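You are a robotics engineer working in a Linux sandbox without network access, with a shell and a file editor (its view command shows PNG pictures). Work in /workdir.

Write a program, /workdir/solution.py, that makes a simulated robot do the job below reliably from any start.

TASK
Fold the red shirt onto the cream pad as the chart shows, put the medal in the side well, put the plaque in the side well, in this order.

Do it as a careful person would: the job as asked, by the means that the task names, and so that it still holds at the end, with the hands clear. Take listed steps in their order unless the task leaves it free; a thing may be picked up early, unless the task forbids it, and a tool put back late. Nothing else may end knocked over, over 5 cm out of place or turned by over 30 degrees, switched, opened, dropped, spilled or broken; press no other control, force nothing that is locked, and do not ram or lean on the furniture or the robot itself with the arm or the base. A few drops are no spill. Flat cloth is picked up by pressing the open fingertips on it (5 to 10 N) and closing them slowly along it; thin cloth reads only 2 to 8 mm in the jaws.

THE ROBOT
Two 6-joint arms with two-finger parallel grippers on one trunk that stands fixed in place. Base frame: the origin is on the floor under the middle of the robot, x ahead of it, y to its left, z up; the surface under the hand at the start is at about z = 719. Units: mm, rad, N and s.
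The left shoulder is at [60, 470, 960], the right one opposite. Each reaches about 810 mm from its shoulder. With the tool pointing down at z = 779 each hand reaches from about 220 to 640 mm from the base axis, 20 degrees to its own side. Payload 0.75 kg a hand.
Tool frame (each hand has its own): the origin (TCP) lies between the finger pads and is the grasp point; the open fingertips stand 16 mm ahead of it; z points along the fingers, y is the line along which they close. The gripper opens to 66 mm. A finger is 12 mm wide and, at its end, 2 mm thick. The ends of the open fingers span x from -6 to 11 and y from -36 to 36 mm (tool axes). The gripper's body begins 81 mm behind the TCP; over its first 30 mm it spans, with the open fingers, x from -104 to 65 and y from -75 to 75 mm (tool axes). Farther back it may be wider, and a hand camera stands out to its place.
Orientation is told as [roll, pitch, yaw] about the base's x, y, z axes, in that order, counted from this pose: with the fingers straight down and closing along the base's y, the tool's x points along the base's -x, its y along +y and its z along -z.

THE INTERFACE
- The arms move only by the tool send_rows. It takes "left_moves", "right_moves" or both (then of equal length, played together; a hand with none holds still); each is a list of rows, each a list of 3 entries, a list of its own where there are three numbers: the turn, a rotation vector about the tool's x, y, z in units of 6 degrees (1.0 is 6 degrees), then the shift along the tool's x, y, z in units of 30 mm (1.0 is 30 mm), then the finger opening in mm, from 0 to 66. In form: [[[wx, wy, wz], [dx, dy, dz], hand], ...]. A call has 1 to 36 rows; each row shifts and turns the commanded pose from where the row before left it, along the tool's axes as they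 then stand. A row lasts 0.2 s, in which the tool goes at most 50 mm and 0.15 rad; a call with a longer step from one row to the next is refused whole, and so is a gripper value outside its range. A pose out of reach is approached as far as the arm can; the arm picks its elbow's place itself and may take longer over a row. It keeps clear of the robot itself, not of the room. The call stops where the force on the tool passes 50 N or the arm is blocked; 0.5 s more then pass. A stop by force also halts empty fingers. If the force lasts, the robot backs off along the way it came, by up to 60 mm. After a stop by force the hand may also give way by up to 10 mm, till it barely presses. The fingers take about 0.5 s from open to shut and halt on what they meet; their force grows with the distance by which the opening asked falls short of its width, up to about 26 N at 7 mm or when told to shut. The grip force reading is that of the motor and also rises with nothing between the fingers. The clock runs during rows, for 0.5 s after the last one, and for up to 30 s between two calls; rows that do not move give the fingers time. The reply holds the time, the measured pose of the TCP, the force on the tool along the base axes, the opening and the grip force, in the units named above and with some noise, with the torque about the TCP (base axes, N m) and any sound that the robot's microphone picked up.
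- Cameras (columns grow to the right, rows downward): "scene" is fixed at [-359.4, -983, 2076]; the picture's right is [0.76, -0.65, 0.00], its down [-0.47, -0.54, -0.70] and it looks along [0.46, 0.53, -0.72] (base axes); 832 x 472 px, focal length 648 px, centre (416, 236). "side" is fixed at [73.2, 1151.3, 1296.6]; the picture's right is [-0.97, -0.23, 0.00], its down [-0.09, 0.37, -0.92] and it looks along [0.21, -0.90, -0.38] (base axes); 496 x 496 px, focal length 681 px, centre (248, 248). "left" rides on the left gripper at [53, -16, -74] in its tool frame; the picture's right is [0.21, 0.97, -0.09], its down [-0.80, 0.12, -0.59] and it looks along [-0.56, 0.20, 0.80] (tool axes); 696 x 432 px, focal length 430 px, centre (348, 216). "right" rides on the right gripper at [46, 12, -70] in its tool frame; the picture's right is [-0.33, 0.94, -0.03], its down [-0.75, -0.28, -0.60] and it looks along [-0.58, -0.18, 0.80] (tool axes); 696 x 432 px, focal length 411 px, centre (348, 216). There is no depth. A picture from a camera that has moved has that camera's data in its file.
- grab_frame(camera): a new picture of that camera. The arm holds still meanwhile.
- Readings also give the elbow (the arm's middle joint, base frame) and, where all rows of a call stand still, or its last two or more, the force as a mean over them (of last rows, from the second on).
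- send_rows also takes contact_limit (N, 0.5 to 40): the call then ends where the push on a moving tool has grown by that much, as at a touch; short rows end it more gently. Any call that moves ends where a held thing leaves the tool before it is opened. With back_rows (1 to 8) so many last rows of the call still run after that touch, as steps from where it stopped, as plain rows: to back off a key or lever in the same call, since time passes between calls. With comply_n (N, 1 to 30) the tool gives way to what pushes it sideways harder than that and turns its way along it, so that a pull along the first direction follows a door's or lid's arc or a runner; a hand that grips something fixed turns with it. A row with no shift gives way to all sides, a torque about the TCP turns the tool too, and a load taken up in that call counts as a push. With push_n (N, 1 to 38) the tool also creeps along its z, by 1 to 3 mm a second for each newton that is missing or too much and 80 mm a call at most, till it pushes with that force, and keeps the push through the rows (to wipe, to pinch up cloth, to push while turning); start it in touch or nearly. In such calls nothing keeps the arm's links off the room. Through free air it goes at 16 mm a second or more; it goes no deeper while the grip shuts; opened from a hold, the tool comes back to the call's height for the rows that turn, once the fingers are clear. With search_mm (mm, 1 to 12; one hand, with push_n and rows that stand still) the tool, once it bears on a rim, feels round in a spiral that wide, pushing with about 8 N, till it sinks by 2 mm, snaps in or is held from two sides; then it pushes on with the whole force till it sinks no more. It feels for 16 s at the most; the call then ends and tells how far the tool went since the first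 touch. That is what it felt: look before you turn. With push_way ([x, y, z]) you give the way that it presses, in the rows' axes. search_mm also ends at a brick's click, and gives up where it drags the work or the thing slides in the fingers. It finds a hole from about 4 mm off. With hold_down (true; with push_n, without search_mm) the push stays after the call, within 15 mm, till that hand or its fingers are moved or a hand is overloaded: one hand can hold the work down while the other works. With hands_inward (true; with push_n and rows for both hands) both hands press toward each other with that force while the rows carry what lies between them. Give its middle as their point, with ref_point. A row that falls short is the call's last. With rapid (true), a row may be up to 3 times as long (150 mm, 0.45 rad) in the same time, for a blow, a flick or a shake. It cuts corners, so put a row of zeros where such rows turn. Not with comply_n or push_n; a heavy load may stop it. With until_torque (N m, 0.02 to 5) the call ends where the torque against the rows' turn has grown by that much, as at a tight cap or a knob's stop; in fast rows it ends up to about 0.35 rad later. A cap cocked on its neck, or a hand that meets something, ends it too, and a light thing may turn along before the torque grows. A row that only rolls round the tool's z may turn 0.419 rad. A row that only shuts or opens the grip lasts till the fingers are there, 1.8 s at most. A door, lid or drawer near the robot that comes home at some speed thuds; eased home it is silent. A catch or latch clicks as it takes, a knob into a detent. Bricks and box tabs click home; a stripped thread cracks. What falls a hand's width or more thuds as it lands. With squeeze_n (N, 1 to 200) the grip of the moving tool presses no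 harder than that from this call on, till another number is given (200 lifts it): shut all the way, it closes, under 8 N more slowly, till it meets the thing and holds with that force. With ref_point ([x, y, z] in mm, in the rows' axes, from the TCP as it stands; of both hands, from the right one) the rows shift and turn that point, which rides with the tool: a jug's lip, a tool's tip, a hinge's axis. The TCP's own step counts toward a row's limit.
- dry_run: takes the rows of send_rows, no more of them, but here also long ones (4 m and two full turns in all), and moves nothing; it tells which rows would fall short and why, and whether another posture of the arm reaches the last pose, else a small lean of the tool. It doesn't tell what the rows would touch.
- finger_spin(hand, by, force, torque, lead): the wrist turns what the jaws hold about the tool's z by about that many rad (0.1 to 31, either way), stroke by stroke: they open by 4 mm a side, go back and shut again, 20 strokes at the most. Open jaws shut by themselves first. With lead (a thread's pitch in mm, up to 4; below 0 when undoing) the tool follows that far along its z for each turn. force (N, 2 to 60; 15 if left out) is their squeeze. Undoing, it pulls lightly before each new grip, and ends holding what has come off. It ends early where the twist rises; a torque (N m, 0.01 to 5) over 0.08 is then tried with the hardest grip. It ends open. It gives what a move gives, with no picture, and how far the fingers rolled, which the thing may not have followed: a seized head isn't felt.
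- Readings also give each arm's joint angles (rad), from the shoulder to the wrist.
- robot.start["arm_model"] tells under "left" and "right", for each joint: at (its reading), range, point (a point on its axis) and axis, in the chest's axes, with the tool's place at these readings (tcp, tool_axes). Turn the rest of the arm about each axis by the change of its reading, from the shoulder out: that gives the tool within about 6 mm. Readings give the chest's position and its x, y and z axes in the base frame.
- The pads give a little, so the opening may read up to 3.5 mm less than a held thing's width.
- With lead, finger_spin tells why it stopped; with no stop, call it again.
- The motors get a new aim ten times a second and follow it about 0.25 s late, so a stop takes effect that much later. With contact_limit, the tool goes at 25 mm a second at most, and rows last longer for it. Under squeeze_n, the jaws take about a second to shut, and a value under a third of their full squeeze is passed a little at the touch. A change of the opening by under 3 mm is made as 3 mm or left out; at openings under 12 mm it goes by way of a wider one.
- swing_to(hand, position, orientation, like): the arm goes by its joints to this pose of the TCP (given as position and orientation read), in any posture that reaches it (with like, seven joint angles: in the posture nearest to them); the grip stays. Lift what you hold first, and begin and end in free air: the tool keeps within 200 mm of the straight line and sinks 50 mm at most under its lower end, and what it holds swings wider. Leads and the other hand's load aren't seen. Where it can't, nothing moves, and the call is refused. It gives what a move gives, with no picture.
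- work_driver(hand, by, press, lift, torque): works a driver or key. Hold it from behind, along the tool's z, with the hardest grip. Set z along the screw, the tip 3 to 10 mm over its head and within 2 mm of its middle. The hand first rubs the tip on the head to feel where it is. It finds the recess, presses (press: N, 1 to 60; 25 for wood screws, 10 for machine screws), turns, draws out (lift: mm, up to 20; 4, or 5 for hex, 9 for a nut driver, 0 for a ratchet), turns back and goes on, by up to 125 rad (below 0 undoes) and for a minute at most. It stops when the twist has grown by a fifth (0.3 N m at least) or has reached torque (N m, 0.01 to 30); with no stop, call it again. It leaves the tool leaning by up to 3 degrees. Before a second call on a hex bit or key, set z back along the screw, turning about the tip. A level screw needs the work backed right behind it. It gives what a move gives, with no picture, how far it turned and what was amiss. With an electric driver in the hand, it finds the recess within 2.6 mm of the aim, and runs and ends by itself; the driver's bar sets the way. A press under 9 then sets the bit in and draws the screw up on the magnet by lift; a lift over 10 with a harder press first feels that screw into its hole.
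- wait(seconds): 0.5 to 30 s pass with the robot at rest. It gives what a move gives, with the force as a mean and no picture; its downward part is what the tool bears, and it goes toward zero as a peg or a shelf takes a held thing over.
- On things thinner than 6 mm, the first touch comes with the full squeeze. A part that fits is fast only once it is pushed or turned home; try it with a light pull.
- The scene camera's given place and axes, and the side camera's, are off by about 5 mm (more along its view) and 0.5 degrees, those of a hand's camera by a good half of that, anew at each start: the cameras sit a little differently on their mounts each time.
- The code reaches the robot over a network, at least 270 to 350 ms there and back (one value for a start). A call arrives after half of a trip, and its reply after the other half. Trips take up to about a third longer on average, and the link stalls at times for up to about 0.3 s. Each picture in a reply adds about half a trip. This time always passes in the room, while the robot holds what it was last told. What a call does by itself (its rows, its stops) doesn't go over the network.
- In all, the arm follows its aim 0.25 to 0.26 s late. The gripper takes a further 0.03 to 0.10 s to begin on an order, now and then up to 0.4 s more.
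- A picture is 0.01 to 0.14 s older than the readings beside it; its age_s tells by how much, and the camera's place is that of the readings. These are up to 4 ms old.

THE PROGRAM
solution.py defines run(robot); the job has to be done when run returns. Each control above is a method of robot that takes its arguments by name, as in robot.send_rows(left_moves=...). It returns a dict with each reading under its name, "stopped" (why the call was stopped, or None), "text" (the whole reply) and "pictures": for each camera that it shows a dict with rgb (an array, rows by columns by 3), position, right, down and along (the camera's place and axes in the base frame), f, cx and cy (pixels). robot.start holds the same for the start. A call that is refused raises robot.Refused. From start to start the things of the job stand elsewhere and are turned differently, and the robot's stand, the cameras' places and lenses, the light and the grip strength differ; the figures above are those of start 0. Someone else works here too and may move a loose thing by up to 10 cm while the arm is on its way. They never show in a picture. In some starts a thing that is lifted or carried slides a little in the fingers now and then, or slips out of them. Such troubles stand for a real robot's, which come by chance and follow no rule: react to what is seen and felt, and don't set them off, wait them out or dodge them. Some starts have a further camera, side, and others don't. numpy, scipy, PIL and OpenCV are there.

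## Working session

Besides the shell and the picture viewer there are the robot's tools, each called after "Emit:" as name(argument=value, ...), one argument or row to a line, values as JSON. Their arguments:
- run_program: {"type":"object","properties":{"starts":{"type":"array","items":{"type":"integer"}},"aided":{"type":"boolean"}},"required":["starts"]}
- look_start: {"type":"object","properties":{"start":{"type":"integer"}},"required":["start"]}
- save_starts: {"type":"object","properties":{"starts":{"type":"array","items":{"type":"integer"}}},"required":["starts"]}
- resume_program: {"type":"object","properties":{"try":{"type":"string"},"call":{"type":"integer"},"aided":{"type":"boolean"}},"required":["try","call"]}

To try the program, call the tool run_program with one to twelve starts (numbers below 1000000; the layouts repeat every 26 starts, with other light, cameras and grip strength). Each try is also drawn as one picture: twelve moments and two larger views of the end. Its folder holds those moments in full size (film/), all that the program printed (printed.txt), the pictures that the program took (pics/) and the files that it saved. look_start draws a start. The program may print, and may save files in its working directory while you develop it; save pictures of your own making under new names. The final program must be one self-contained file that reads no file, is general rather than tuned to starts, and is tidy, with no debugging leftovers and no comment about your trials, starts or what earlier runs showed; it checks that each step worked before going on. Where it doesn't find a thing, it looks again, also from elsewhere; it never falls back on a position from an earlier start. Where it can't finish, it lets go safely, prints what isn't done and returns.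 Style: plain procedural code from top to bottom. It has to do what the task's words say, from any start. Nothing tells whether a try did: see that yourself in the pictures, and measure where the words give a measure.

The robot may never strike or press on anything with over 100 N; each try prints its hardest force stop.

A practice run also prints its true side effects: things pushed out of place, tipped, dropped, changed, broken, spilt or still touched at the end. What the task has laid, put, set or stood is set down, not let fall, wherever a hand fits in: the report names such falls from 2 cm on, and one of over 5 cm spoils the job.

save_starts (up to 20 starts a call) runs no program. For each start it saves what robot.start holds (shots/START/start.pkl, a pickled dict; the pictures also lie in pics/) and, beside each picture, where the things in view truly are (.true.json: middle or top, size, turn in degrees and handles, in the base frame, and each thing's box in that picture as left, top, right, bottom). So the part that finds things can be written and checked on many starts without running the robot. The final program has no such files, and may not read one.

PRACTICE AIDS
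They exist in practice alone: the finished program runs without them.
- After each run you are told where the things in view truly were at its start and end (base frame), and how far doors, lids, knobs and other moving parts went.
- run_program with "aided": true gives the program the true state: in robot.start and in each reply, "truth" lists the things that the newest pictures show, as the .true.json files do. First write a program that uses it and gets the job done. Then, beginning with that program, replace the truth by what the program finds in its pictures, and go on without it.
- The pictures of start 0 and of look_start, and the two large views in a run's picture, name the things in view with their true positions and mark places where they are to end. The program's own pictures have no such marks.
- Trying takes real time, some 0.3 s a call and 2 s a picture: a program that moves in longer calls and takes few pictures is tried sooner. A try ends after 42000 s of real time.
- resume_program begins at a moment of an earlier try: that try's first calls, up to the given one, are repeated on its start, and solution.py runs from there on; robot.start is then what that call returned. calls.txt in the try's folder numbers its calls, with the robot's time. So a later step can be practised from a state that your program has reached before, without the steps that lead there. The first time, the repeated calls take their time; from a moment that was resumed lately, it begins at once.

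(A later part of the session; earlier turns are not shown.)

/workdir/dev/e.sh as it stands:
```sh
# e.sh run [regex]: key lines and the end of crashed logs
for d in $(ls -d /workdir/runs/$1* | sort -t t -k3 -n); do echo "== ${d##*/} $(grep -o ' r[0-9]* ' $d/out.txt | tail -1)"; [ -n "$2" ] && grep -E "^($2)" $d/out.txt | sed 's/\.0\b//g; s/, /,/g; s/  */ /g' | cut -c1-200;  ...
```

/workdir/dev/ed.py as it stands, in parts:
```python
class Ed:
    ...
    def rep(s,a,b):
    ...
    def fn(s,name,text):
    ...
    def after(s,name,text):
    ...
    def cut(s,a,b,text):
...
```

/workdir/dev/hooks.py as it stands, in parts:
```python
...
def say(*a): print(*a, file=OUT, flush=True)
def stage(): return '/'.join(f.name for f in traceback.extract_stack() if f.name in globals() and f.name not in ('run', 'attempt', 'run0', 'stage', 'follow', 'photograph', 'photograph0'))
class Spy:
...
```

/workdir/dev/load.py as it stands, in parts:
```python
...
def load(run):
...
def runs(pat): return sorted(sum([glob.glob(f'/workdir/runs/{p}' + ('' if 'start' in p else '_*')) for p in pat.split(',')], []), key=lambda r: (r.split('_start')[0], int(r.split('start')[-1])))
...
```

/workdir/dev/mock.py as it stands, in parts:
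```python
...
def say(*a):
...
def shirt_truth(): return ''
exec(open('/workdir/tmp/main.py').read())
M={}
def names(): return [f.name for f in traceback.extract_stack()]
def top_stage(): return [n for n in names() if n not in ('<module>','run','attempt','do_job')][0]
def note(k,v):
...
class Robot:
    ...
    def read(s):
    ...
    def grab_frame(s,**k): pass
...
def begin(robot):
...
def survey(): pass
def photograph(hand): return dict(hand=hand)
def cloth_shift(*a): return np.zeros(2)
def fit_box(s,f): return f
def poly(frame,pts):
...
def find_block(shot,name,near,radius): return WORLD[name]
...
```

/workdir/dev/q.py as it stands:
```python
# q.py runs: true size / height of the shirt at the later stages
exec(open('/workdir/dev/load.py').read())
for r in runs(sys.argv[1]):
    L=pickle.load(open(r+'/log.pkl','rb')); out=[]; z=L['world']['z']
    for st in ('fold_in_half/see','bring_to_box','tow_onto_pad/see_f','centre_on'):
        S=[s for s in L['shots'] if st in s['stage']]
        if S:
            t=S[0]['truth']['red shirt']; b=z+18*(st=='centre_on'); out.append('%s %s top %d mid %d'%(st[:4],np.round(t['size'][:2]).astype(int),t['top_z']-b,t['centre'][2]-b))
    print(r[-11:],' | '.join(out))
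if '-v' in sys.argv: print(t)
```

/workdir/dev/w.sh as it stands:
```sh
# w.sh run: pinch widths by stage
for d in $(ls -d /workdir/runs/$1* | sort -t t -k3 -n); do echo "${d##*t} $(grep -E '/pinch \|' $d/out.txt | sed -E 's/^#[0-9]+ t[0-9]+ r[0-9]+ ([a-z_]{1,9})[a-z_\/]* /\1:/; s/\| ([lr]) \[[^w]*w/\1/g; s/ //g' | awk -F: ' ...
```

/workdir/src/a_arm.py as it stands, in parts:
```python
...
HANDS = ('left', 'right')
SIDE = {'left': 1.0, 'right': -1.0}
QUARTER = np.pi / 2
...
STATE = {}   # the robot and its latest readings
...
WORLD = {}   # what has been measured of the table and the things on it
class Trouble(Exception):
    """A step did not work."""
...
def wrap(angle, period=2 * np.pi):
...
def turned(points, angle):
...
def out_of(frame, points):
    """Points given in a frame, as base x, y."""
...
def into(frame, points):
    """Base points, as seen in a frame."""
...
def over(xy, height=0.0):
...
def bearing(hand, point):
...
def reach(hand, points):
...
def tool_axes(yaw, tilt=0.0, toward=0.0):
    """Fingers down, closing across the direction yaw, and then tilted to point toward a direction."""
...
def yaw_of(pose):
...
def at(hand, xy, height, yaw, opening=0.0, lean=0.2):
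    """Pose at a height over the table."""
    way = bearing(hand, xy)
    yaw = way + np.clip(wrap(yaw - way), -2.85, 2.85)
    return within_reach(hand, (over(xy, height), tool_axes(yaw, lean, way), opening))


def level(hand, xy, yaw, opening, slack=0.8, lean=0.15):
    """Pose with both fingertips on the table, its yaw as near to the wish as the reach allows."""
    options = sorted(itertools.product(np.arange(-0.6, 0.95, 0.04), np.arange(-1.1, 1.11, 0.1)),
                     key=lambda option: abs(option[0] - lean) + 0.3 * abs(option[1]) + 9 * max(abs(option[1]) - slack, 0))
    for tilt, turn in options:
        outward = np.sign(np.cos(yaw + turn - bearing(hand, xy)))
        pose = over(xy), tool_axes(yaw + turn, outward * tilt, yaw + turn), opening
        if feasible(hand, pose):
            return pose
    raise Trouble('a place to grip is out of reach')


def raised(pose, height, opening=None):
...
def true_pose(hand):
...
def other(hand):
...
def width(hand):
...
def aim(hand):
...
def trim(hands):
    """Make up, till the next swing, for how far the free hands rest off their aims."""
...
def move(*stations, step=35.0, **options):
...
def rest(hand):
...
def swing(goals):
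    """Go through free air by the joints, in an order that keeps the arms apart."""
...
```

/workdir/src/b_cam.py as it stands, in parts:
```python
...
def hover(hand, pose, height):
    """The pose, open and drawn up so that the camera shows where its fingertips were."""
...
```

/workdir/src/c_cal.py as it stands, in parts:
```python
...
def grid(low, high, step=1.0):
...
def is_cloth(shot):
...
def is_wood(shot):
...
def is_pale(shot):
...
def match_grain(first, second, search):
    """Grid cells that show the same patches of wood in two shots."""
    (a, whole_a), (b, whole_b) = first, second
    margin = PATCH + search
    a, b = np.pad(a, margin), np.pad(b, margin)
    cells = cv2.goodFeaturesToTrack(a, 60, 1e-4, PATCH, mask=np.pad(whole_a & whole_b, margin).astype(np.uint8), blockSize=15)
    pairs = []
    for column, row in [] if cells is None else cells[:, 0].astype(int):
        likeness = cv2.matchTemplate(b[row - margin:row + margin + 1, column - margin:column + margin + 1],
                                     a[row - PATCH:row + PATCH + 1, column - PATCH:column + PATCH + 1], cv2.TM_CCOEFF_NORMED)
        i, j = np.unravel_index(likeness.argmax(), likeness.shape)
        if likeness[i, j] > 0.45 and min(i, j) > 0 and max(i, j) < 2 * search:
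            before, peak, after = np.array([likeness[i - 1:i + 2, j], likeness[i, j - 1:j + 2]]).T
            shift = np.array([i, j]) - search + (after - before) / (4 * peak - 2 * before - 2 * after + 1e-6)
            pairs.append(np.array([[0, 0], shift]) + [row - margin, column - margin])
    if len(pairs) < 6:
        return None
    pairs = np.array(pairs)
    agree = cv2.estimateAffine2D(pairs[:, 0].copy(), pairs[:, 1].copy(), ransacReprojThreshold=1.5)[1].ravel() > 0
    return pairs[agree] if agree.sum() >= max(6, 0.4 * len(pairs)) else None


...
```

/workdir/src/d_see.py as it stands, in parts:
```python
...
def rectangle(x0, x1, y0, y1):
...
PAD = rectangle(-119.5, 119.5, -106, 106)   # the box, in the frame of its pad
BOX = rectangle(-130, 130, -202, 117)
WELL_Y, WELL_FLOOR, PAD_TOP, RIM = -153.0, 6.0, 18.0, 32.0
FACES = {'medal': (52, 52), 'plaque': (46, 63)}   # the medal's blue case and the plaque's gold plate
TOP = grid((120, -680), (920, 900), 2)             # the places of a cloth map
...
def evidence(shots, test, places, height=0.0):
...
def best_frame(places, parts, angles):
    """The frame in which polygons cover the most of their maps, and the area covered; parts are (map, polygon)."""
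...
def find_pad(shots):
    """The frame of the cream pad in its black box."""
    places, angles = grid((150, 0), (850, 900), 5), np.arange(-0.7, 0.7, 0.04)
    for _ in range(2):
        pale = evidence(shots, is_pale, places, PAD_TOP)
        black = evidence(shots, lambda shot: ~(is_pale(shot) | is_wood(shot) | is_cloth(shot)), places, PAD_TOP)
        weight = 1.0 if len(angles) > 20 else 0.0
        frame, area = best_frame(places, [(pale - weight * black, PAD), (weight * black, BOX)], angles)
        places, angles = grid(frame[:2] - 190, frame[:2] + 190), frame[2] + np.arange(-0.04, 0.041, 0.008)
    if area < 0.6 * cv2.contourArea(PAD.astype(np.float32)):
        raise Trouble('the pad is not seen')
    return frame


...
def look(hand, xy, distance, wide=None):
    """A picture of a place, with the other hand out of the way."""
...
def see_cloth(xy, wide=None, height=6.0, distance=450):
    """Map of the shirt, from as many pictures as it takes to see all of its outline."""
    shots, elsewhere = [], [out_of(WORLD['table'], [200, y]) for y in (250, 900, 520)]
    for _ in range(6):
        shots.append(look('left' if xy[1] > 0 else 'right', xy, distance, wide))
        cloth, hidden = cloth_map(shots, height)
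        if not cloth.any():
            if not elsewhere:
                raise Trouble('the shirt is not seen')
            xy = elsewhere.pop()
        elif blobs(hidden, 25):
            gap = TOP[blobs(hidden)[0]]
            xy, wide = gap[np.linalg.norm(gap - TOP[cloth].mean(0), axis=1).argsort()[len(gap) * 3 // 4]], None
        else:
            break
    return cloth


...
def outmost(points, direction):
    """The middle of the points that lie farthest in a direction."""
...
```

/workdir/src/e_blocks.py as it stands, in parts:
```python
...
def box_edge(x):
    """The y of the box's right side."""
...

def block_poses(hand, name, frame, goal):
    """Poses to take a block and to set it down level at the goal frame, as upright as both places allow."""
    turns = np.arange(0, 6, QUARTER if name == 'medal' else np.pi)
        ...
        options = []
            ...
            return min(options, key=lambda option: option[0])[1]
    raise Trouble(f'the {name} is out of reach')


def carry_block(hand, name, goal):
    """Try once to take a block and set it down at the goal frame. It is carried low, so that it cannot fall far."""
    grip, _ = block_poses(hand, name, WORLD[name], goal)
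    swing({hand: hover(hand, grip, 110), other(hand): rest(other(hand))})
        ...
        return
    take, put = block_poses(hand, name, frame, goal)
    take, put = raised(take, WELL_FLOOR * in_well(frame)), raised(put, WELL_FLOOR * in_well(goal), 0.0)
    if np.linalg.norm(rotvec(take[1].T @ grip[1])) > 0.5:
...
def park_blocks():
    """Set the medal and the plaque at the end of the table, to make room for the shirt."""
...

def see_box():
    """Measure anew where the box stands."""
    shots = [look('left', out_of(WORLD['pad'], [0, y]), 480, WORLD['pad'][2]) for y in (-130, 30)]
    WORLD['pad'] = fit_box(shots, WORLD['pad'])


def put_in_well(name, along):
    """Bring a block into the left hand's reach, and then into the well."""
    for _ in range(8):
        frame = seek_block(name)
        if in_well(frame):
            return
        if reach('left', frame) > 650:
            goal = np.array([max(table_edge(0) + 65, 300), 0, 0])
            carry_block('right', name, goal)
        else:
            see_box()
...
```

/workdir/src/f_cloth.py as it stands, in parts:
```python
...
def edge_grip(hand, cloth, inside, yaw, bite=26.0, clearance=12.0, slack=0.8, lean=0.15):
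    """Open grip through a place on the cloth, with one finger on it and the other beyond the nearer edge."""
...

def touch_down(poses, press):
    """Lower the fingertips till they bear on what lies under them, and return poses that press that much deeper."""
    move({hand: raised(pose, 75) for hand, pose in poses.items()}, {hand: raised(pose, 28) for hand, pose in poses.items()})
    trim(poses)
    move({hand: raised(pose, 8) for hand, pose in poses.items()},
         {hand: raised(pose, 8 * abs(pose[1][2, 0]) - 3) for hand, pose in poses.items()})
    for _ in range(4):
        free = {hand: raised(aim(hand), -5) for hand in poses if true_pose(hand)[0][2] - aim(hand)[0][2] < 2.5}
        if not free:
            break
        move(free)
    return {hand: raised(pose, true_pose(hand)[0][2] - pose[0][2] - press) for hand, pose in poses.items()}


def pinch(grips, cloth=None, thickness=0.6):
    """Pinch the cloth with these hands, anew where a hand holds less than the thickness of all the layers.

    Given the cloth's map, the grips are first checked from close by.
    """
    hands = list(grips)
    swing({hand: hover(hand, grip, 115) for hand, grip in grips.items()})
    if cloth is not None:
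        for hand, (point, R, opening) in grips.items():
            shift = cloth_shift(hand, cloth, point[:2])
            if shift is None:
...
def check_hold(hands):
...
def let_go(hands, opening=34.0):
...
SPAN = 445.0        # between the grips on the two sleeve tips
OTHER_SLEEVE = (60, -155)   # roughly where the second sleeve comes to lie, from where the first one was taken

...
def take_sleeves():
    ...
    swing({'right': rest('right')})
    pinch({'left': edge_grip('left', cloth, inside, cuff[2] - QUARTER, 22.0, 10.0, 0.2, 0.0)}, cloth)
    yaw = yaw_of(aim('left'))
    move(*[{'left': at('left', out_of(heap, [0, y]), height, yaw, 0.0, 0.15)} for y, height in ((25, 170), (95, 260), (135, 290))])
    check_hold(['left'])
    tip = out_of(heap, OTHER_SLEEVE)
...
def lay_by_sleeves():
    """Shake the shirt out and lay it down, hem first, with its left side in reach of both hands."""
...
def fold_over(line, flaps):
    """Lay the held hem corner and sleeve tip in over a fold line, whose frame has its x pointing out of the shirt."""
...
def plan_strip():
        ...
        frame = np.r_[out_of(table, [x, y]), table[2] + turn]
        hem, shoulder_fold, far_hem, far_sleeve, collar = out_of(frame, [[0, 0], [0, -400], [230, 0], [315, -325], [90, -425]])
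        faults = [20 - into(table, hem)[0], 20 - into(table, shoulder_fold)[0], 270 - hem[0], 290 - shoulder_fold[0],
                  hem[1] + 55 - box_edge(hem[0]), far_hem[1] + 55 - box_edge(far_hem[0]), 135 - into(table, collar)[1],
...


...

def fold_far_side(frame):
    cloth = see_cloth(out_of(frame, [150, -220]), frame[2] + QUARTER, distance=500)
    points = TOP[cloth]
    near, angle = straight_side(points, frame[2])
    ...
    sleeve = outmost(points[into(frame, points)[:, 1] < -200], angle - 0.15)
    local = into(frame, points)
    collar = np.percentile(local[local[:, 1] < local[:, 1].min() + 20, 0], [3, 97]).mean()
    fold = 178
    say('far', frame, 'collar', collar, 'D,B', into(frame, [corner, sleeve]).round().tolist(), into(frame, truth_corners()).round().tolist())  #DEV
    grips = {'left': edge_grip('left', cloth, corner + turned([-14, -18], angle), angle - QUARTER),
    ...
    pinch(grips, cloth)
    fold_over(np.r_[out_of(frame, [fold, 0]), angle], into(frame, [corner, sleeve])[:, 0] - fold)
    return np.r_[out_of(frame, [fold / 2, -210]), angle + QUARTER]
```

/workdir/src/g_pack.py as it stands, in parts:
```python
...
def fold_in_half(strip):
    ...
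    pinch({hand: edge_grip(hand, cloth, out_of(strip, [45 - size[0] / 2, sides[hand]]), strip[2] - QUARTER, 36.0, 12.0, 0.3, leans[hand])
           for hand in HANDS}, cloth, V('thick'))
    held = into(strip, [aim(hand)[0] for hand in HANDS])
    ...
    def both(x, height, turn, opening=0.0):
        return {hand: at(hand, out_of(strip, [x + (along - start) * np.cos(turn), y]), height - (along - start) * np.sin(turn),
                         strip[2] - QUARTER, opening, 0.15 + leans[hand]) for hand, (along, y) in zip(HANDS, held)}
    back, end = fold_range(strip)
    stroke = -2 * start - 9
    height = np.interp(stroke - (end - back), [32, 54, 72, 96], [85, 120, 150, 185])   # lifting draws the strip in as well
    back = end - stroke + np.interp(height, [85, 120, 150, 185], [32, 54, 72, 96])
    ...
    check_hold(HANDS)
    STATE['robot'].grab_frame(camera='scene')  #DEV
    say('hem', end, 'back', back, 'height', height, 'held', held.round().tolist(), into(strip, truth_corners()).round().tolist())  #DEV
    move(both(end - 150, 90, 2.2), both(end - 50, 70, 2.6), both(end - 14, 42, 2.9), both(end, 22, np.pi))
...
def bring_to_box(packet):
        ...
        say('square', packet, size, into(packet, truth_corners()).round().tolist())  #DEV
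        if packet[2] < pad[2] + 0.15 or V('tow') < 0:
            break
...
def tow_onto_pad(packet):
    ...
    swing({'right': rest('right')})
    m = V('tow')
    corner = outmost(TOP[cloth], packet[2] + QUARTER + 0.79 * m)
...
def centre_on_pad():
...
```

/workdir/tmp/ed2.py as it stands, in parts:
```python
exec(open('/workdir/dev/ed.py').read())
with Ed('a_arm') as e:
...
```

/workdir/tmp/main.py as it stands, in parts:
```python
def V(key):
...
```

View /workdir/tmp/m.png

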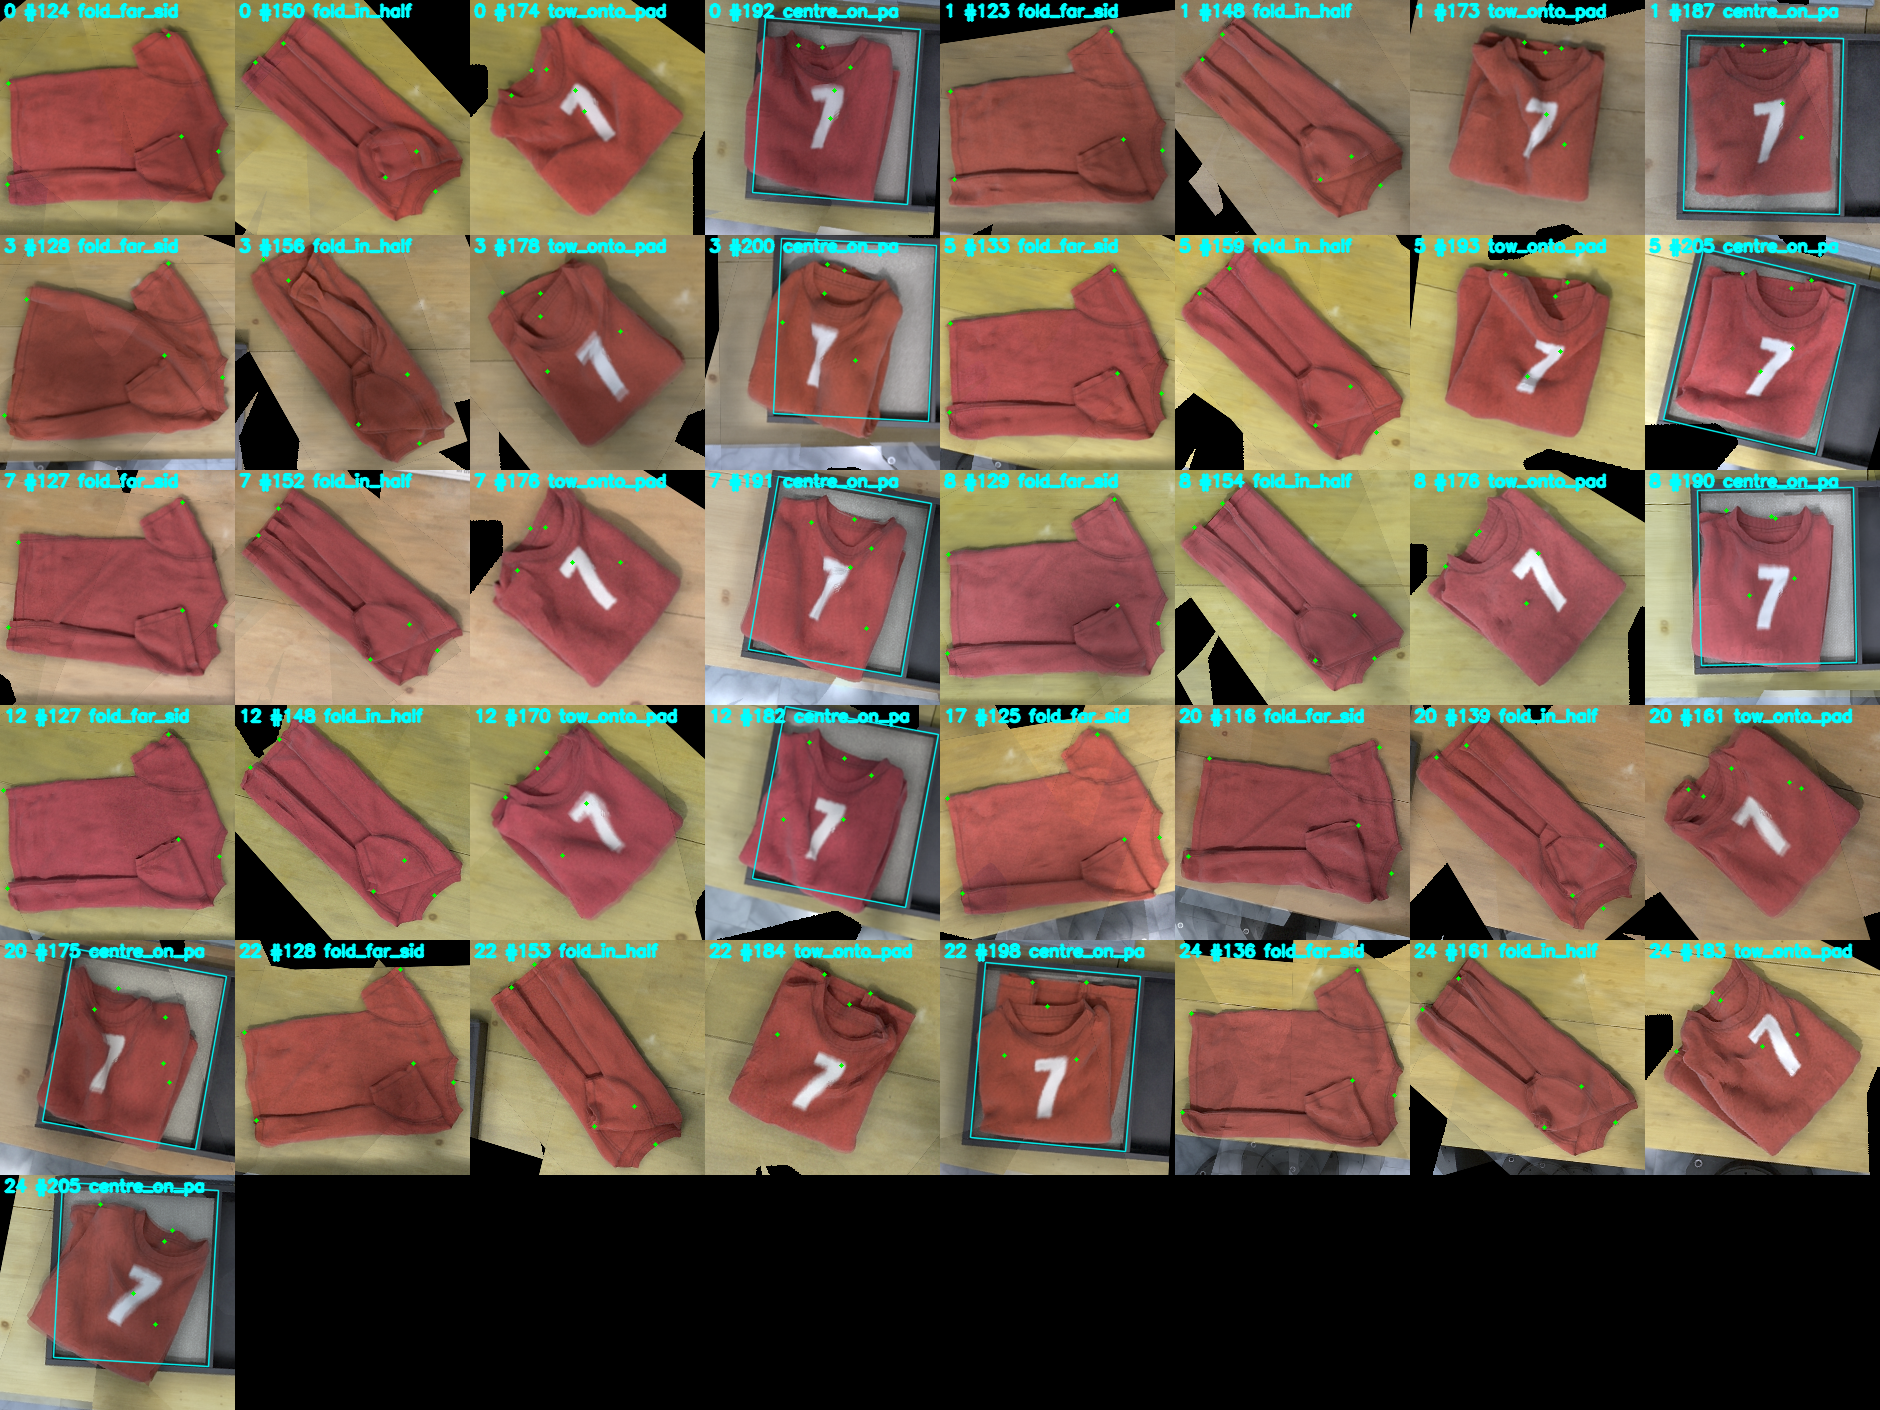

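```bash
cd /workdir && sh dev/w.sh 048; sed -i "s/'%s %s top %d mid %d'%(st\[:4\],np.round(t\['size'\]\[:2\]).astype(int),/'%s top %d mid %d'%(st[:4],/" dev/q.py; python3 dev/q.py 047,048 -v; sh dev/e.sh 048 'hem|square|packet|held|onpad|strip|far'
```

```text
0  take_slee:l2.8>r2.4 fold_near:l2.1r2.4 lay_acros:l3.5r3.5 fold_far_:l2.8r1.8 fold_in_h:l2.4r3.1>l3.1 tow_onto_:l4.2>l5.6
1  take_slee:l2.8>r2.8 fold_near:l2.9r2.3 lay_acros:l4.0r3.5 fold_far_:l2.4r1.9 fold_in_h:l3.2r3.2 tow_onto_:l6.1
3  take_slee:l2.2>r2.2 fold_near:l1.8r2.4 lay_acros:l2.4r3.7>l2.4>l2.9 fold_far_:l0.0r2.2>l2.2 fold_in_h:l2.9r3.5 tow_onto_:l3.3>l2.6>l4.6
5  take_slee:l2.5>r2.7 fold_near:l2.1r2.6 lay_acros:l3.6r3.2 fold_far_:l2.5r2.3 fold_in_h:l1.8r3.1>l2.2>l2.0 tow_onto_:l6.0
7  take_slee:l2.6>r2.2 fold_near:l2.2r2.6 lay_acros:l4.5r3.2 fold_far_:l2.2r2.9 fold_in_h:l2.6r2.2>l2.9r3.5 tow_onto_:l5.8
8  take_slee:l2.7>r2.7 fold_near:l2.3r2.3 lay_acros:l3.6r3.6 fold_far_:l3.1r2.1 fold_in_h:l0.0r3.4>l3.4 tow_onto_:l7.6
10 
12  take_slee:l2.9>r3.4 fold_near:l2.3r2.8 lay_acros:l4.3r4.8 fold_far_:l2.4r2.4 fold_in_h:l3.1r2.4 tow_onto_:l6.6
17  take_slee:l2.5>r2.3 fold_near:l2.0r2.0 lay_acros:l4.0r3.8
20  take_slee:l2.3>r2.6 fold_near:l2.3r2.9 lay_acros:l3.2r3.8 fold_far_:l2.3r2.3 fold_in_h:l3.2r4.1 tow_onto_:l6.1
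22  take_slee:l2.7>r2.9 fold_near:l1.4r2.2 lay_acros:l3.2r3.8 fold_far_:l2.3r2.3 fold_in_h:l2.2r3.1 tow_onto_:l7.0
24  take_slee:l2.3>r2.3 fold_near:l2.0r2.0 lay_acros:l2.7r3.5>l3.5 fold_far_:l2.3r2.7 fold_in_h:l2.7r3.1>l5.1 tow_onto_:l3.9>l3.5>l2.3
/047_start0 fold top 35 mid 6 | brin top 48 mid 14 | tow_ top 47 mid 12 | cent top 44 mid 12
/047_start1 fold top 45 mid 11 | brin top 61 mid 19 | tow_ top 57 mid 17 | cent top 55 mid 17
/047_start3 
/047_start5 fold top 35 mid 7 | brin top 36 mid 13 | tow_ top 36 mid 12 | cent top 36 mid 12
/047_start7 fold top 44 mid 9 | brin top 57 mid 16 | tow_ top 55 mid 15 | cent top 53 mid 14
/047_start8 fold top 33 mid 9 | brin top 51 mid 17 | tow_ top 48 mid 16 | cent top 39 mid 15
047_start10 fold top 30 mid 4 | brin top 47 mid 10 | tow_ top 46 mid 9 | cent top 34 mid 9
047_start12 fold top 29 mid 6 | brin top 41 mid 13 | tow_ top 41 mid 12 | cent top 37 mid 12
047_start17 fold top 34 mid 8 | brin top 44 mid 15 | tow_ top 41 mid 14 | cent top 35 mid 12
047_start20 
047_start22 fold top 43 mid 11 | brin top 52 mid 19 | tow_ top 50 mid 17 | cent top 47 mid 16
047_start24 fold top 27 mid 8 | brin top 36 mid 14 | tow_ top 35 mid 13 | cent top 36 mid 12
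/048_start0 fold top 34 mid 4 | brin top 39 mid 10 | tow_ top 39 mid 10 | cent top 46 mid 11
/048_start1 fold top 33 mid 9 | brin top 53 mid 18 | tow_ top 46 mid 17 | cent top 43 mid 15
/048_start3 fold top 38 mid 9 | brin top 50 mid 16 | tow_ top 50 mid 16 | cent top 61 mid 17
/048_start5 fold top 34 mid 7 | brin top 45 mid 15 | tow_ top 43 mid 14 | cent top 35 mid 12
/048_start7 fold top 30 mid 6 | brin top 36 mid 13 | tow_ top 36 mid 13 | cent top 42 mid 14
/048_start8 fold top 39 mid 9 | brin top 41 mid 15 | tow_ top 41 mid 15 | cent top 43 mid 15
048_start10 
048_start12 fold top 22 mid 6 | brin top 38 mid 12 | tow_ top 38 mid 12 | cent top 46 mid 14
048_start17 
048_start20 fold top 27 mid 7 | brin top 39 mid 13 | tow_ top 39 mid 13 | cent top 45 mid 15
048_start22 fold top 38 mid 8 | brin top 47 mid 14 | tow_ top 47 mid 13 | cent top 41 mid 12
048_start24 fold top 39 mid 8 | brin top 44 mid 14 | tow_ top 44 mid 14 | cent top 48 mid 15
{'name': 'red shirt', 'centre': [542.0, 480.0, 746.0], 'corners': [[665.0, 549.0, 738.0], [509.0, 597.0, 771.0], [424.0, 447.0, 765.0], [622.0, 360.0, 739.0]], 'top_z': 779.0, 'own_corners': [[665.0, 506.0, 739.0], [615.0, 418.0, 744.0], [502.0, 431.0, 742.0], [544.0, 460.0, 749.0]], 'lies_open': 0.27, 'neck': [630.0, 408.0, 736.0]}
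== 048_start0  r2223 
strip [287.93 125.47 0.01] [ 64. 654.]
far [291.08 111.7 0.03] collar 105.71627780513887 D,B [[243,-0],[336,-309]] [[37,10],[238,3],[325,-317],[125,-336],[92,-410]]
hem 40 back -290 height 103.26155605952894 held [[-184,88],[-199,-87]] [[70,39],[55,-23],[-137,2],[-178,-27],[-206,-13]]
square [470.26 -61.47 0.87] [202.35 181.85] [[95,39],[81,-20],[5,-10],[33,-23],[96,-5]]
packet [469.5 -62.35 0.86] [199.64 181.43] [[96,40],[83,-19],[6,-10],[34,-23],[97,-4]]
held [62.81 80.94] start [ 40.66 -404.27]
onpad [-9.64 22.27] -6.302535746439024 [202.54 189.25] [[85,58],[60,-15],[-11,8],[27,5],[84,25]]
== 048_start1  r2064 
strip [294.24 121.48 0. ] [ 64. 606.]
far [287.85 133.21 0.02] collar 99.89130923843297 D,B [[228,-0],[353,-325]] [[52,-11],[229,-8],[344,-336],[126,-356],[101,-433]]
hem 10 back -295 height 150.1546519625468 held [[-185,84],[-201,-82]] [[30,28],[32,-31],[-126,-38],[-200,-27],[-217,-9]]
square [468.8 -65.84 0.89] [193.29 178.54] [[95,24],[95,-27],[-28,-45],[2,-22],[86,-4]]
square [464.67 -61.62 -0.16] [200.47 177.78] [[98,24],[98,-28],[-31,-53],[7,-23],[90,-7]]
packet [464.95 -61.94 -0.19] [198.99 177.98] [[97,27],[99,-25],[-29,-54],[7,-22],[89,-4]]
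held [-82.39 83.1 ] start [ -22.4 -459.15]
onpad [ 7.39 -0.55] 1.7188733853925093 [202.37 184.6 ] [[108,31],[113,-28],[-16,-52],[29,-25],[102,0]]
== 048_start3  r2262 
strip [274.59 37.72 0.06] [ 56. 654.]
far [261.01 -23.83 0.08] collar 102.42138235450176 D,B [[305,-0],[333,-274]] [[58,70],[284,9],[335,-280],[152,-259],[98,-369]]
hem 70 back -265 height 118.83516330524762 held [[-190,67],[-207,-67]] [[122,30],[63,14],[-125,51],[-175,-62],[-179,-3]]
square [509.17 -75.19 0.68] [216.88 162.88] [[128,38],[71,18],[6,58],[-14,-54],[95,-1]]
packet [508.85 -75.79 0.72] [216.64 165.09] [[130,33],[73,16],[9,58],[-16,-53],[96,-5]]
held [79.3 73.76] start [ 149.76 -283.06]
onpad [-23.25 38.4 ] -13.17802928800891 [209.08 174.52] [[87,42],[47,43],[5,99],[-42,-2],[80,18]]
== 048_start5  r2326 
strip [299.91 126.8 -0.02] [ 32. 582.]
far [297.74 129.3 -0.01] collar 104.53357977535316 D,B [[220,0],[342,-322]] [[45,-3],[221,-2],[330,-327],[126,-335],[88,-423]]
hem 35 back -295 height 113.84051484549619 held [[-187,83],[-202,-80]] [[59,52],[51,-15],[-150,7],[-208,-27],[-205,-8]]
square [468.83 -61.02 0.85] [191.66 188.66] [[95,48],[98,-37],[-35,-7],[6,-43],[79,-24]]
square [448.45 -50.7 -0.19] [195.72 188.48] [[97,47],[102,-38],[-33,-9],[7,-46],[81,-25]]
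packet [448.63 -51.2 -0.2 ] [196.01 188.69] [[97,49],[102,-36],[-34,-9],[8,-45],[81,-24]]
held [-80.38 78.08] start [ -34.5 -469.68]
onpad [0.44 0.53] 3.81666561775622e-14 [204.67 197.01] [[99,46],[110,-48],[-26,-7],[15,-42],[94,-23]]
== 048_start7  r2198 
strip [347.25 186.64 -0.15] [136. 558.]
far [347.94 188.15 -0.13] collar 109.08302466462116 D,B [[236,-0],[354,-314]] [[46,-1],[220,1],[345,-319],[128,-348],[105,-419]]
hem 10 back -300 height 150.1352052824004 held [[-186,81],[-205,-84]] [[18,44],[26,-23],[-127,-57],[-177,-23],[-209,-16]]
square [460.56 -64.94 0.9 ] [208.11 180.47] [[83,35],[90,-34],[-20,-61],[32,-20],[105,-20]]
packet [460.58 -65.63 0.88] [205.91 181.31] [[83,37],[91,-32],[-18,-61],[33,-19],[106,-17]]
held [60.62 83.67] start [ 114.25 -567.78]
onpad [-17.09 19.43] -7.44845133670067 [211.62 182.8 ] [[66,51],[46,-35],[-63,-47],[14,-12],[80,-6]]
== 048_start8  r2181 
strip [297. 113. 0.] [ 72. 594.]
far [294.23 105.55 0.02] collar 107.52709746072222 D,B [[239,0],[346,-323]] [[43,10],[239,4],[341,-329],[132,-329],[95,-411]]
hem 35 back -295 height 105.98357711720398 held [[-185,82],[-199,-80]] [[76,50],[70,-21],[-139,30],[-179,-43],[-214,-14]]
square [480.96 -58.65 0.88] [201.79 177.37] [[105,49],[100,-16],[-11,18],[18,-45],[100,-11]]
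packet [480.71 -58.97 0.87] [201.3 177.37] [[105,50],[100,-15],[-11,18],[19,-44],[101,-9]]
held [57.9 82.68] start [ 59.28 -468.75]
onpad [-18.4 20.62] -6.875493541569846 [200.21 176.84] [[91,67],[79,0],[-25,38],[-3,-23],[82,6]]
== 048_start10  r 
#44 t83 r128 park_blocks/seek_block/look/swing | r [ 600 -176  327] e[ 5  1 -5] F[6 4 3] w66.0 
#45 shot 19 right park_blocks/seek_block/look S [[420,24,715],[470,60,714],[507,-3,713],[408,162,714],[507,94,714]] top 777
<run_path>.Trouble: the plaque is out of reach
== 048_start12  r2074 
strip [290.01 120.43 0. ] [ 40. 534.]
far [286.54 127.06 0.01] collar 105.06125626801511 D,B [[234,0],[345,-318]] [[39,3],[234,8],[341,-319],[134,-337],[98,-417]]
hem 35 back -285 height 120.80844358153296 held [[-182,84],[-201,-78]] [[68,45],[65,-32],[-125,45],[-161,-26],[-200,-10]]
square [468.71 -66.63 0.82] [197.82 182.34] [[104,48],[104,-34],[-8,54],[17,-20],[99,-10]]
packet [468.64 -66.96 0.82] [201.72 182.28] [[104,48],[104,-34],[-8,54],[17,-20],[99,-9]]
held [55.56 84.61] start [ 24.06 -460.35]
onpad [-24.21 20.44] -9.167324722093143 [195.27 183.77] [[77,64],[48,-27],[-33,79],[-18,-0],[65,14]]
== 048_start17  r 
strip [343.31 125.95 0.08] [ 56. 570.]
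far [339.79 138.07 0.1 ] collar 112.60839654669408 D,B [[241,-0],[356,-305]] [[44,-12],[242,-0],[343,-321],[123,-357],[120,-429]]
#125 shot 39 right fold_far_side/see_cloth/look S [[385,130,738],[581,161,738],[712,-149,729],[496,-206,735],[500,-278,727]] top 753
far [339.79 138.07   0.1 ] collar 112.60839654669408 D,B [[241.0, -0.0], [356.0, -305.0]] [[44.0, -12.0], [242.0, -0.0], [343.0, -321.0], [123.0, -357.0], [120.0, -429.0]]
<run_path>.Trouble: a place to grip is out of reach
== 048_start20  r1845 
strip [342.85 160.32 -0.13] [ 24. 726.]
far [336.93 139.77 -0.09] collar 108.51491361978626 D,B [[246,-0],[317,-339]] [[45,15],[248,-8],[304,-355],[140,-327],[49,-404]]
hem 30 back -295 height 121.17817104905195 held [[-193,82],[-196,-82]] [[56,30],[31,-26],[-148,-71],[-200,-68],[-218,21]]
square [477.98 -68.48 0.84] [203.72 179.51] [[102,39],[77,-22],[-12,-65],[6,-60],[81,32]]
packet [477.95 -67.65 0.86] [205.35 179.91] [[102,36],[76,-24],[-14,-65],[4,-61],[81,30]]
held [58.25 81.46] start [ -20.87 -377.5 ]
onpad [-24.11 16.76] -11.459155902616438 [190.91 180.84] [[44,63],[50,-34],[-37,-55],[-12,-43],[77,36]]
== 048_start22  r1975 
strip [276.58 44.73 0.06] [ 64. 606.]
far [269.54 50.14 0.08] collar 91.21831593353956 D,B [[231,-0],[342,-333]] [[51,-17],[233,-6],[338,-337],[141,-348],[96,-427]]
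hem 85 back -254.4376104269391 height 85 held [[-187,81],[-194,-78]] [[119,32],[128,-30],[-165,61],[-160,-38],[-150,-9]]
square [516.26 -74.6 0.72] [209.94 175.81] [[104,37],[108,-30],[2,64],[5,-36],[82,-10]]
square [466.42 -75.04 -0.44] [211.82 175.26] [[104,42],[107,-25],[3,66],[2,-30],[80,-5]]
packet [466.75 -75.13 -0.44] [211.6 175.14] [[103,42],[107,-25],[2,66],[1,-30],[80,-5]]
held [-94.56 86.12] start [ -4.9 -289. ]
onpad [-5.21 1.16] -4.583662361046552 [220.74 186.3 ] [[98,40],[105,-33],[-4,69],[-0,-29],[68,17]]
== 048_start24  r2223 
strip [354.77 144.23 -0.11] [ 16. 630.]
far [344.43 150.31 -0.06] collar 102.41997663628655 D,B [[239,0],[354,-322]] [[41,4],[241,-1],[349,-328],[126,-333],[102,-420]]
hem -5 back -300 height 163.57371132455074 held [[-181,79],[-204,-74]] [[13,69],[5,-27],[-148,-51],[-183,-26],[-223,-24]]
square [452.46 -65.46 0.95] [204.63 183.32] [[99,55],[90,-37],[-21,-60],[8,-19],[105,-40]]
packet [451.81 -65.96 0.94] [204.51 183.09] [[99,56],[91,-37],[-20,-61],[9,-19],[106,-39]]
held [62.32 84.8 ] start [-121.84 -433.96]
onpad [-21.45 20.98] -21.19943841984044 [205.37 186.59] [[92,53],[47,-37],[-66,-30],[-26,1],[63,-46]]
```

```bash
cd /workdir && cp src/f_cloth.py tmp/f_cloth_v8.py && cp src/g_pack.py tmp/g_pack_v5.py && cat > tmp/ed1.py <<'EOF'
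exec(open('/workdir/dev/ed.py').read())
with Ed('a_arm') as e:
    e.rep("""    for tilt, turn in options:
        outward = np.sign(np.cos(yaw + turn - bearing(hand, xy)))
        pose = over(xy), tool_axes(yaw + turn, outward * tilt, yaw + turn), opening
""","""    way = bearing(hand, xy)
    for short, (tilt, turn) in itertools.product(range(0, 50, 7), options):
        outward = np.sign(np.cos(yaw + turn - way))
        pose = over(xy - turned([short, 0], way)), tool_axes(yaw + turn, outward * tilt, yaw + turn), opening
""")
    e.after('swing','''
def touch_down(poses, press):
    """Lower the fingertips till they bear on what lies under them, and return poses that press that much deeper."""
    move({hand: raised(pose, 75) for hand, pose in poses.items()}, {hand: raised(pose, 28) for hand, pose in poses.items()})
    trim(poses)
    move({hand: raised(pose, 8) for hand, pose in poses.items()},
         {hand: raised(pose, 8 * abs(pose[1][2, 0]) - 3) for hand, pose in poses.items()})
    for _ in range(4):
        free = {hand: raised(aim(hand), -5) for hand in poses if true_pose(hand)[0][2] - aim(hand)[0][2] < 2.5}
        if not free:
            break
        move(free)
    return {hand: raised(pose, true_pose(hand)[0][2] - pose[0][2] - press) for hand, pose in poses.items()}


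def shove(hand, start, end, yaw, turn, height, opening=66.0):
    """Press the fingertips on a thing and slide it along."""
    pose = at(hand, start, height, yaw, opening, 0.0)
    swing({hand: raised(pose, 100), other(hand): rest(other(hand))})
    height = touch_down({hand: pose}, 4.0)[hand][0][2] - WORLD['z']
    move(*[{hand: at(hand, start + (end - start) * t, height, yaw + turn * t, opening, 0.0)} for t in np.linspace(0, 1, 5)],
         step=25)
    move({hand: raised(aim(hand), 100)})
''')
with Ed('f_cloth') as e:
    e.fn('touch_down',''); e.fn('shove','')
    e.rep("""    local = into(frame, points)
    collar = np.percentile(local[local[:, 1] < local[:, 1].min() + 20, 0], [3, 97]).mean()
    fold = 178
""","")
    e.rep("'collar', collar, ","")
    e.rep("""    fold_over(np.r_[out_of(frame, [fold, 0]), angle], into(frame, [corner, sleeve])[:, 0] - fold)
    return np.r_[out_of(frame, [fold / 2, -210]), angle + QUARTER]""","""    fold_over(np.r_[out_of(frame, [STRIP_WIDTH, 0]), angle], into(frame, [corner, sleeve])[:, 0] - STRIP_WIDTH)
    return np.r_[out_of(frame, [STRIP_WIDTH / 2, -210]), angle + QUARTER]""")
    e.rep("def fold_far_side(frame):\n",'def fold_far_side(frame):\n    """Fold the far side in by its hem corner and its sleeve, which leaves a strip."""\n')
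    e.rep("OTHER_SLEEVE = (60","STRIP_WIDTH = 176.0\nOTHER_SLEEVE = (60")
    e.rep("20 - into(table, shoulder_fold)[0]","15 - into(table, shoulder_fold)[0]")
    e.rep("[315, -325]","[325, -325]")
with Ed('e_blocks') as e:
    e.rep("""as upright as both places allow.\"\"\"""","""as upright as both places allow, or None.\"\"\"""")
    e.rep("""    raise Trouble(f'the {name} is out of reach')
""","""    return None
""")
    e.cut("    grip, _ = block_poses","    take, put = raised(take, WELL","""    poses = block_poses(hand, name, WORLD[name], goal)
    if poses is None:
        return draw_near(hand, name)
    grip = poses[0]
    swing({hand: hover(hand, grip, 110), other(hand): rest(other(hand))})
    frame = find_block(photograph(hand), name, WORLD[name], 25)
    if frame is None or abs(wrap(frame[2] - WORLD[name][2], QUARTER)) > 0.3:
        return
    WORLD[name], poses = frame, block_poses(hand, name, frame, goal)
    if poses is None:
        return draw_near(hand, name)
    take, put = poses
""")
    e.after('block_poses','''
def draw_near(hand, name):
    """Slide a block that no level grip reaches to where the arm works best."""
    xy = WORLD[name][:2]
    places = out_of(WORLD['table'], grid((70, 70), (400, 700), 10)).reshape(-1, 2)
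    places = places[(places[:, 0] > 290) & (reach(hand, places) < 570) & (places[:, 1] < box_edge(places[:, 0]) - 90)]
    goal = places[np.linalg.norm(places - xy, axis=1).argmin()]
    shove(hand, xy, goal, bearing(hand, xy), 0.0, 17.0, 24.0)
    WORLD[name] = np.r_[goal, WORLD[name][2]]
''')
    e.rep("        for _ in range(4):\n            if into","        for _ in range(6):\n            if into")
    e.fn('see_box','''
def see_box():
    """Measure anew where the box stands."""
    shots = []
    for _ in range(2):
        pad = WORLD['pad']
        shots += [look('left', out_of(pad, [0, y]), 480, pad[2]) for y in (-130, 30)]
        places = grid(pad[:2] - 380, pad[:2] + 380, 5)
        wood, black = (evidence(shots, test, places, PAD_TOP) for test in (is_wood, is_black))
        on_table = into(WORLD['table'], places)[..., 0] > 0
        parts = [(np.where(on_table, -wood, -1), BOX), (np.where(on_table, black, -1), WELL)]
        WORLD['pad'] = best_frame(places, parts, pad[2] + np.arange(-0.6, 0.61, 0.04))[0]
        if np.linalg.norm(WORLD['pad'][:2] - pad[:2]) < 40:
            break
    WORLD['pad'] = fit_box(shots, WORLD['pad'])
''')
with Ed('b_cam') as e:
    e.after('is_pale','''
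def is_black(shot):
    return ~(is_pale(shot) | is_wood(shot) | is_cloth(shot))
''')
with Ed('d_see') as e:
    e.rep("evidence(shots, lambda shot: ~(is_pale(shot) | is_wood(shot) | is_cloth(shot)), places, PAD_TOP)","evidence(shots, is_black, places, PAD_TOP)")
    e.rep("BOX = rectangle(-130, 130, -202, 117)\n","BOX = rectangle(-130, 130, -202, 117)\nWELL = rectangle(-130, 130, -202, -106)\n")
with Ed('g_pack') as e:
    e.rep(", cloth, V('thick'))",", cloth)")
    e.rep("stroke = -2 * start - 9","stroke = -2 * start")
    e.rep("[32, 54, 72, 96]","[20, 50, 76, 104]")
    e.rep("[x + (along - start) * np.cos(turn), y])","[x + (along - start) * np.cos(turn), y + 4 * SIDE[hand]])")
    e.rep(" or V('tow') < 0","")
    e.rep("    STATE['robot'].grab_frame(camera='scene')  #DEV\n","")
    e.cut("    m = V('tow')","    check_hold(['left'])","""    inside = outmost(TOP[cloth], packet[2] + 2.36) + turned([20, -20], packet[2])
    pinch({'left': edge_grip('left', cloth, inside, packet[2] + QUARTER, 46.0, 10.0, 0.4, 0.0)}, cloth, 5.0)
    held, yaw = into(packet, aim('left')[0]) + [-3, 6], wrap(yaw_of(aim('left')) - packet[2])
    way = [(into(pad, aim('left')[0]), 55, packet[2] - pad[2]), ((75, -150), 60, -0.6), ((75, 10), 60, -0.8),
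           (held + [125, -7], 60, -0.65), (held + [25, 0], 50, -0.1), (held, PAD_TOP + 12, 0.0)]
    say('held', held, 'start', way[0][0])  #DEV
    move(*[{'left': at('left', out_of(pad, xy), height, yaw + pad[2] + turn, 0.0, 0.0)} for xy, height, turn in way], step=20)
""")
EOF
python3 tmp/ed1.py && cat > src/z_run.py <<'EOF'


# ---------------------------------------------------------------- the job

def attempt(step, *arguments):
    """Do a step, and look anew if the shirt is moved while the hands are on their way."""
    for _ in range(3):
        try:
            return step(*arguments)
        except Moved:
            print('The shirt has moved: looking again.')
    return step(*arguments)


def fold_shirt():
    park_blocks()
    attempt(take_sleeves)
    frame = lay_by_sleeves()
    for step in (open_collar, fold_near_side, lay_across, fold_far_side, turn_strip, fold_in_half, bring_to_box):
        frame = attempt(step, frame)
    attempt(tow_onto_pad, frame)
    centre_on_pad()


def withdraw():
    """Lower and let go of whatever is held, and take the hands clear."""
    holding = [hand for hand in HANDS if aim(hand)[2] == 0 and width(hand) > 0.4]
    if holding:
        move({hand: raised(aim(hand), min(WORLD['z'] + RIM + 10 - aim(hand)[0][2], 0)) for hand in holding})
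        let_go(holding, 66.0)
    move({hand: raised(aim(hand), max(WORLD['z'] + 110 - aim(hand)[0][2], 0), 66.0) for hand in HANDS})
    swing({hand: rest(hand) for hand in HANDS})


def run(robot):
    to_do = ['folding the shirt onto the pad', 'putting the medal in the well', 'putting the plaque in the well']
    begin(robot)
    try:
        survey()
        fold_shirt()
        to_do.pop(0)
        put_in_well('medal', 50)
        to_do.pop(0)
        put_in_well('plaque', -45)
    except Trouble as trouble:
        print(f'Stopped because {trouble}. Not done: {", ".join(to_do)}.')
        say(traceback.format_exc())  #DEV
    try:
        withdraw()
    except Trouble as trouble:
        print(f'The hands may not be clear: {trouble}.')
EOF
sed -i "s#^exec(open('/workdir/tmp/main.py').read())##; s/('<module>','run','attempt','do_job')/('<module>','run','attempt','fold_shirt')/" dev/mock.py
sed -i "s/^def fit_box(s,f): return f/def see_box(): look('left',out_of(WORLD['pad'],[0,30]),480,WORLD['pad'][2])/" dev/mock.py
sed -i "s/not in ('run', 'attempt',/not in ('run', 'fold_shirt', 'attempt',/" dev/hooks.py
cat > tmp/t1.py <<'EOF'
exec(open('/workdir/dev/load.py').read())
rng=np.random.default_rng(0)
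for r in runs('048,047_start10,047_start17'):
    L=load(r); S=[s for s in L['shots'] if 'see_box' in s['stage']]; C=[s for s in L['shots'] if 'centre_on' in s['stage']]
    if not S: continue
    true=WORLD['pad'].copy(); out=[]
    for G in (S,[C[0],C[-1]]):
      for k in range(2):
        it=itertools.cycle(G); look=lambda *a: next(it)
        WORLD['pad']=true+k*np.r_[turned([100,0],rng.uniform(0,7)),rng.uniform(-.4,.4)]
        try: see_box(); out.append((WORLD['pad']-true)*[1,1,57])
        except Trouble as x: out.append(str(x))
    print(r[-11:],*out)
EOF
python3 tmp/t1.py; time python3 dev/mock.py
```

```text
FAIL name 'run' is not defined [('<module>', 77)]
0 calls 0 rows 0 {}
FAIL name 'run' is not defined [('<module>', 77)]
1 calls 0 rows 0 {}
FAIL name 'run' is not defined [('<module>', 77)]
2 calls 0 rows 0 {}
FAIL name 'run' is not defined [('<module>', 77)]
3 calls 0 rows 0 {}
FAIL name 'run' is not defined [('<module>', 77)]
5 calls 0 rows 0 {}
FAIL name 'run' is not defined [('<module>', 77)]
7 calls 0 rows 0 {}
FAIL name 'run' is not defined [('<module>', 77)]
10 calls 0 rows 0 {}
FAIL name 'run' is not defined [('<module>', 77)]
17 calls 0 rows 0 {}
FAIL name 'run' is not defined [('<module>', 77)]
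20 calls 0 rows 0 {}
FAIL name 'run' is not defined [('<module>', 77)]
22 calls 0 rows 0 {}
FAIL name 'run' is not defined [('<module>', 77)]
24 calls 0 rows 0 {}
FAIL name 'run' is not defined [('<module>', 77)]
25 calls 0 rows 0 {}Traceback (most recent call last):
  File "/workdir/tmp/ed1.py", line 95, in <module>
        e.after('is_pale','''
        ~~~~~~~^^^^^^^^^^^^^^
    def is_black(shot):
    ^^^^^^^^^^^^^^^^^^^
        return ~(is_pale(shot) | is_wood(shot) | is_cloth(shot))
        ^^^^^^^^^^^^^^^^^^^^^^^^^^^^^^^^^^^^^^^^^^^^^^^^^^^^^^^^
    ''')
    ^^^^
  File "<string>", line 13, in after
  File "<string>", line 9, in span
ValueError: substring not found
Traceback (most recent call last):
  File "/workdir/tmp/t1.py", line 11, in <module>
    try: see_box(); out.append((WORLD['pad']-true)*[1,1,57])
         ~~~~~~~^^
  File "/workdir/src/e_blocks.py", line 120, in see_box
    wood, black = (evidence(shots, test, places, PAD_TOP) for test in (is_wood, is_black))
                                                                                ^^^^^^^^
NameError: name 'is_black' is not defined

real	0m1.695s
user	0m1.765s
sys	0m0.116s
```

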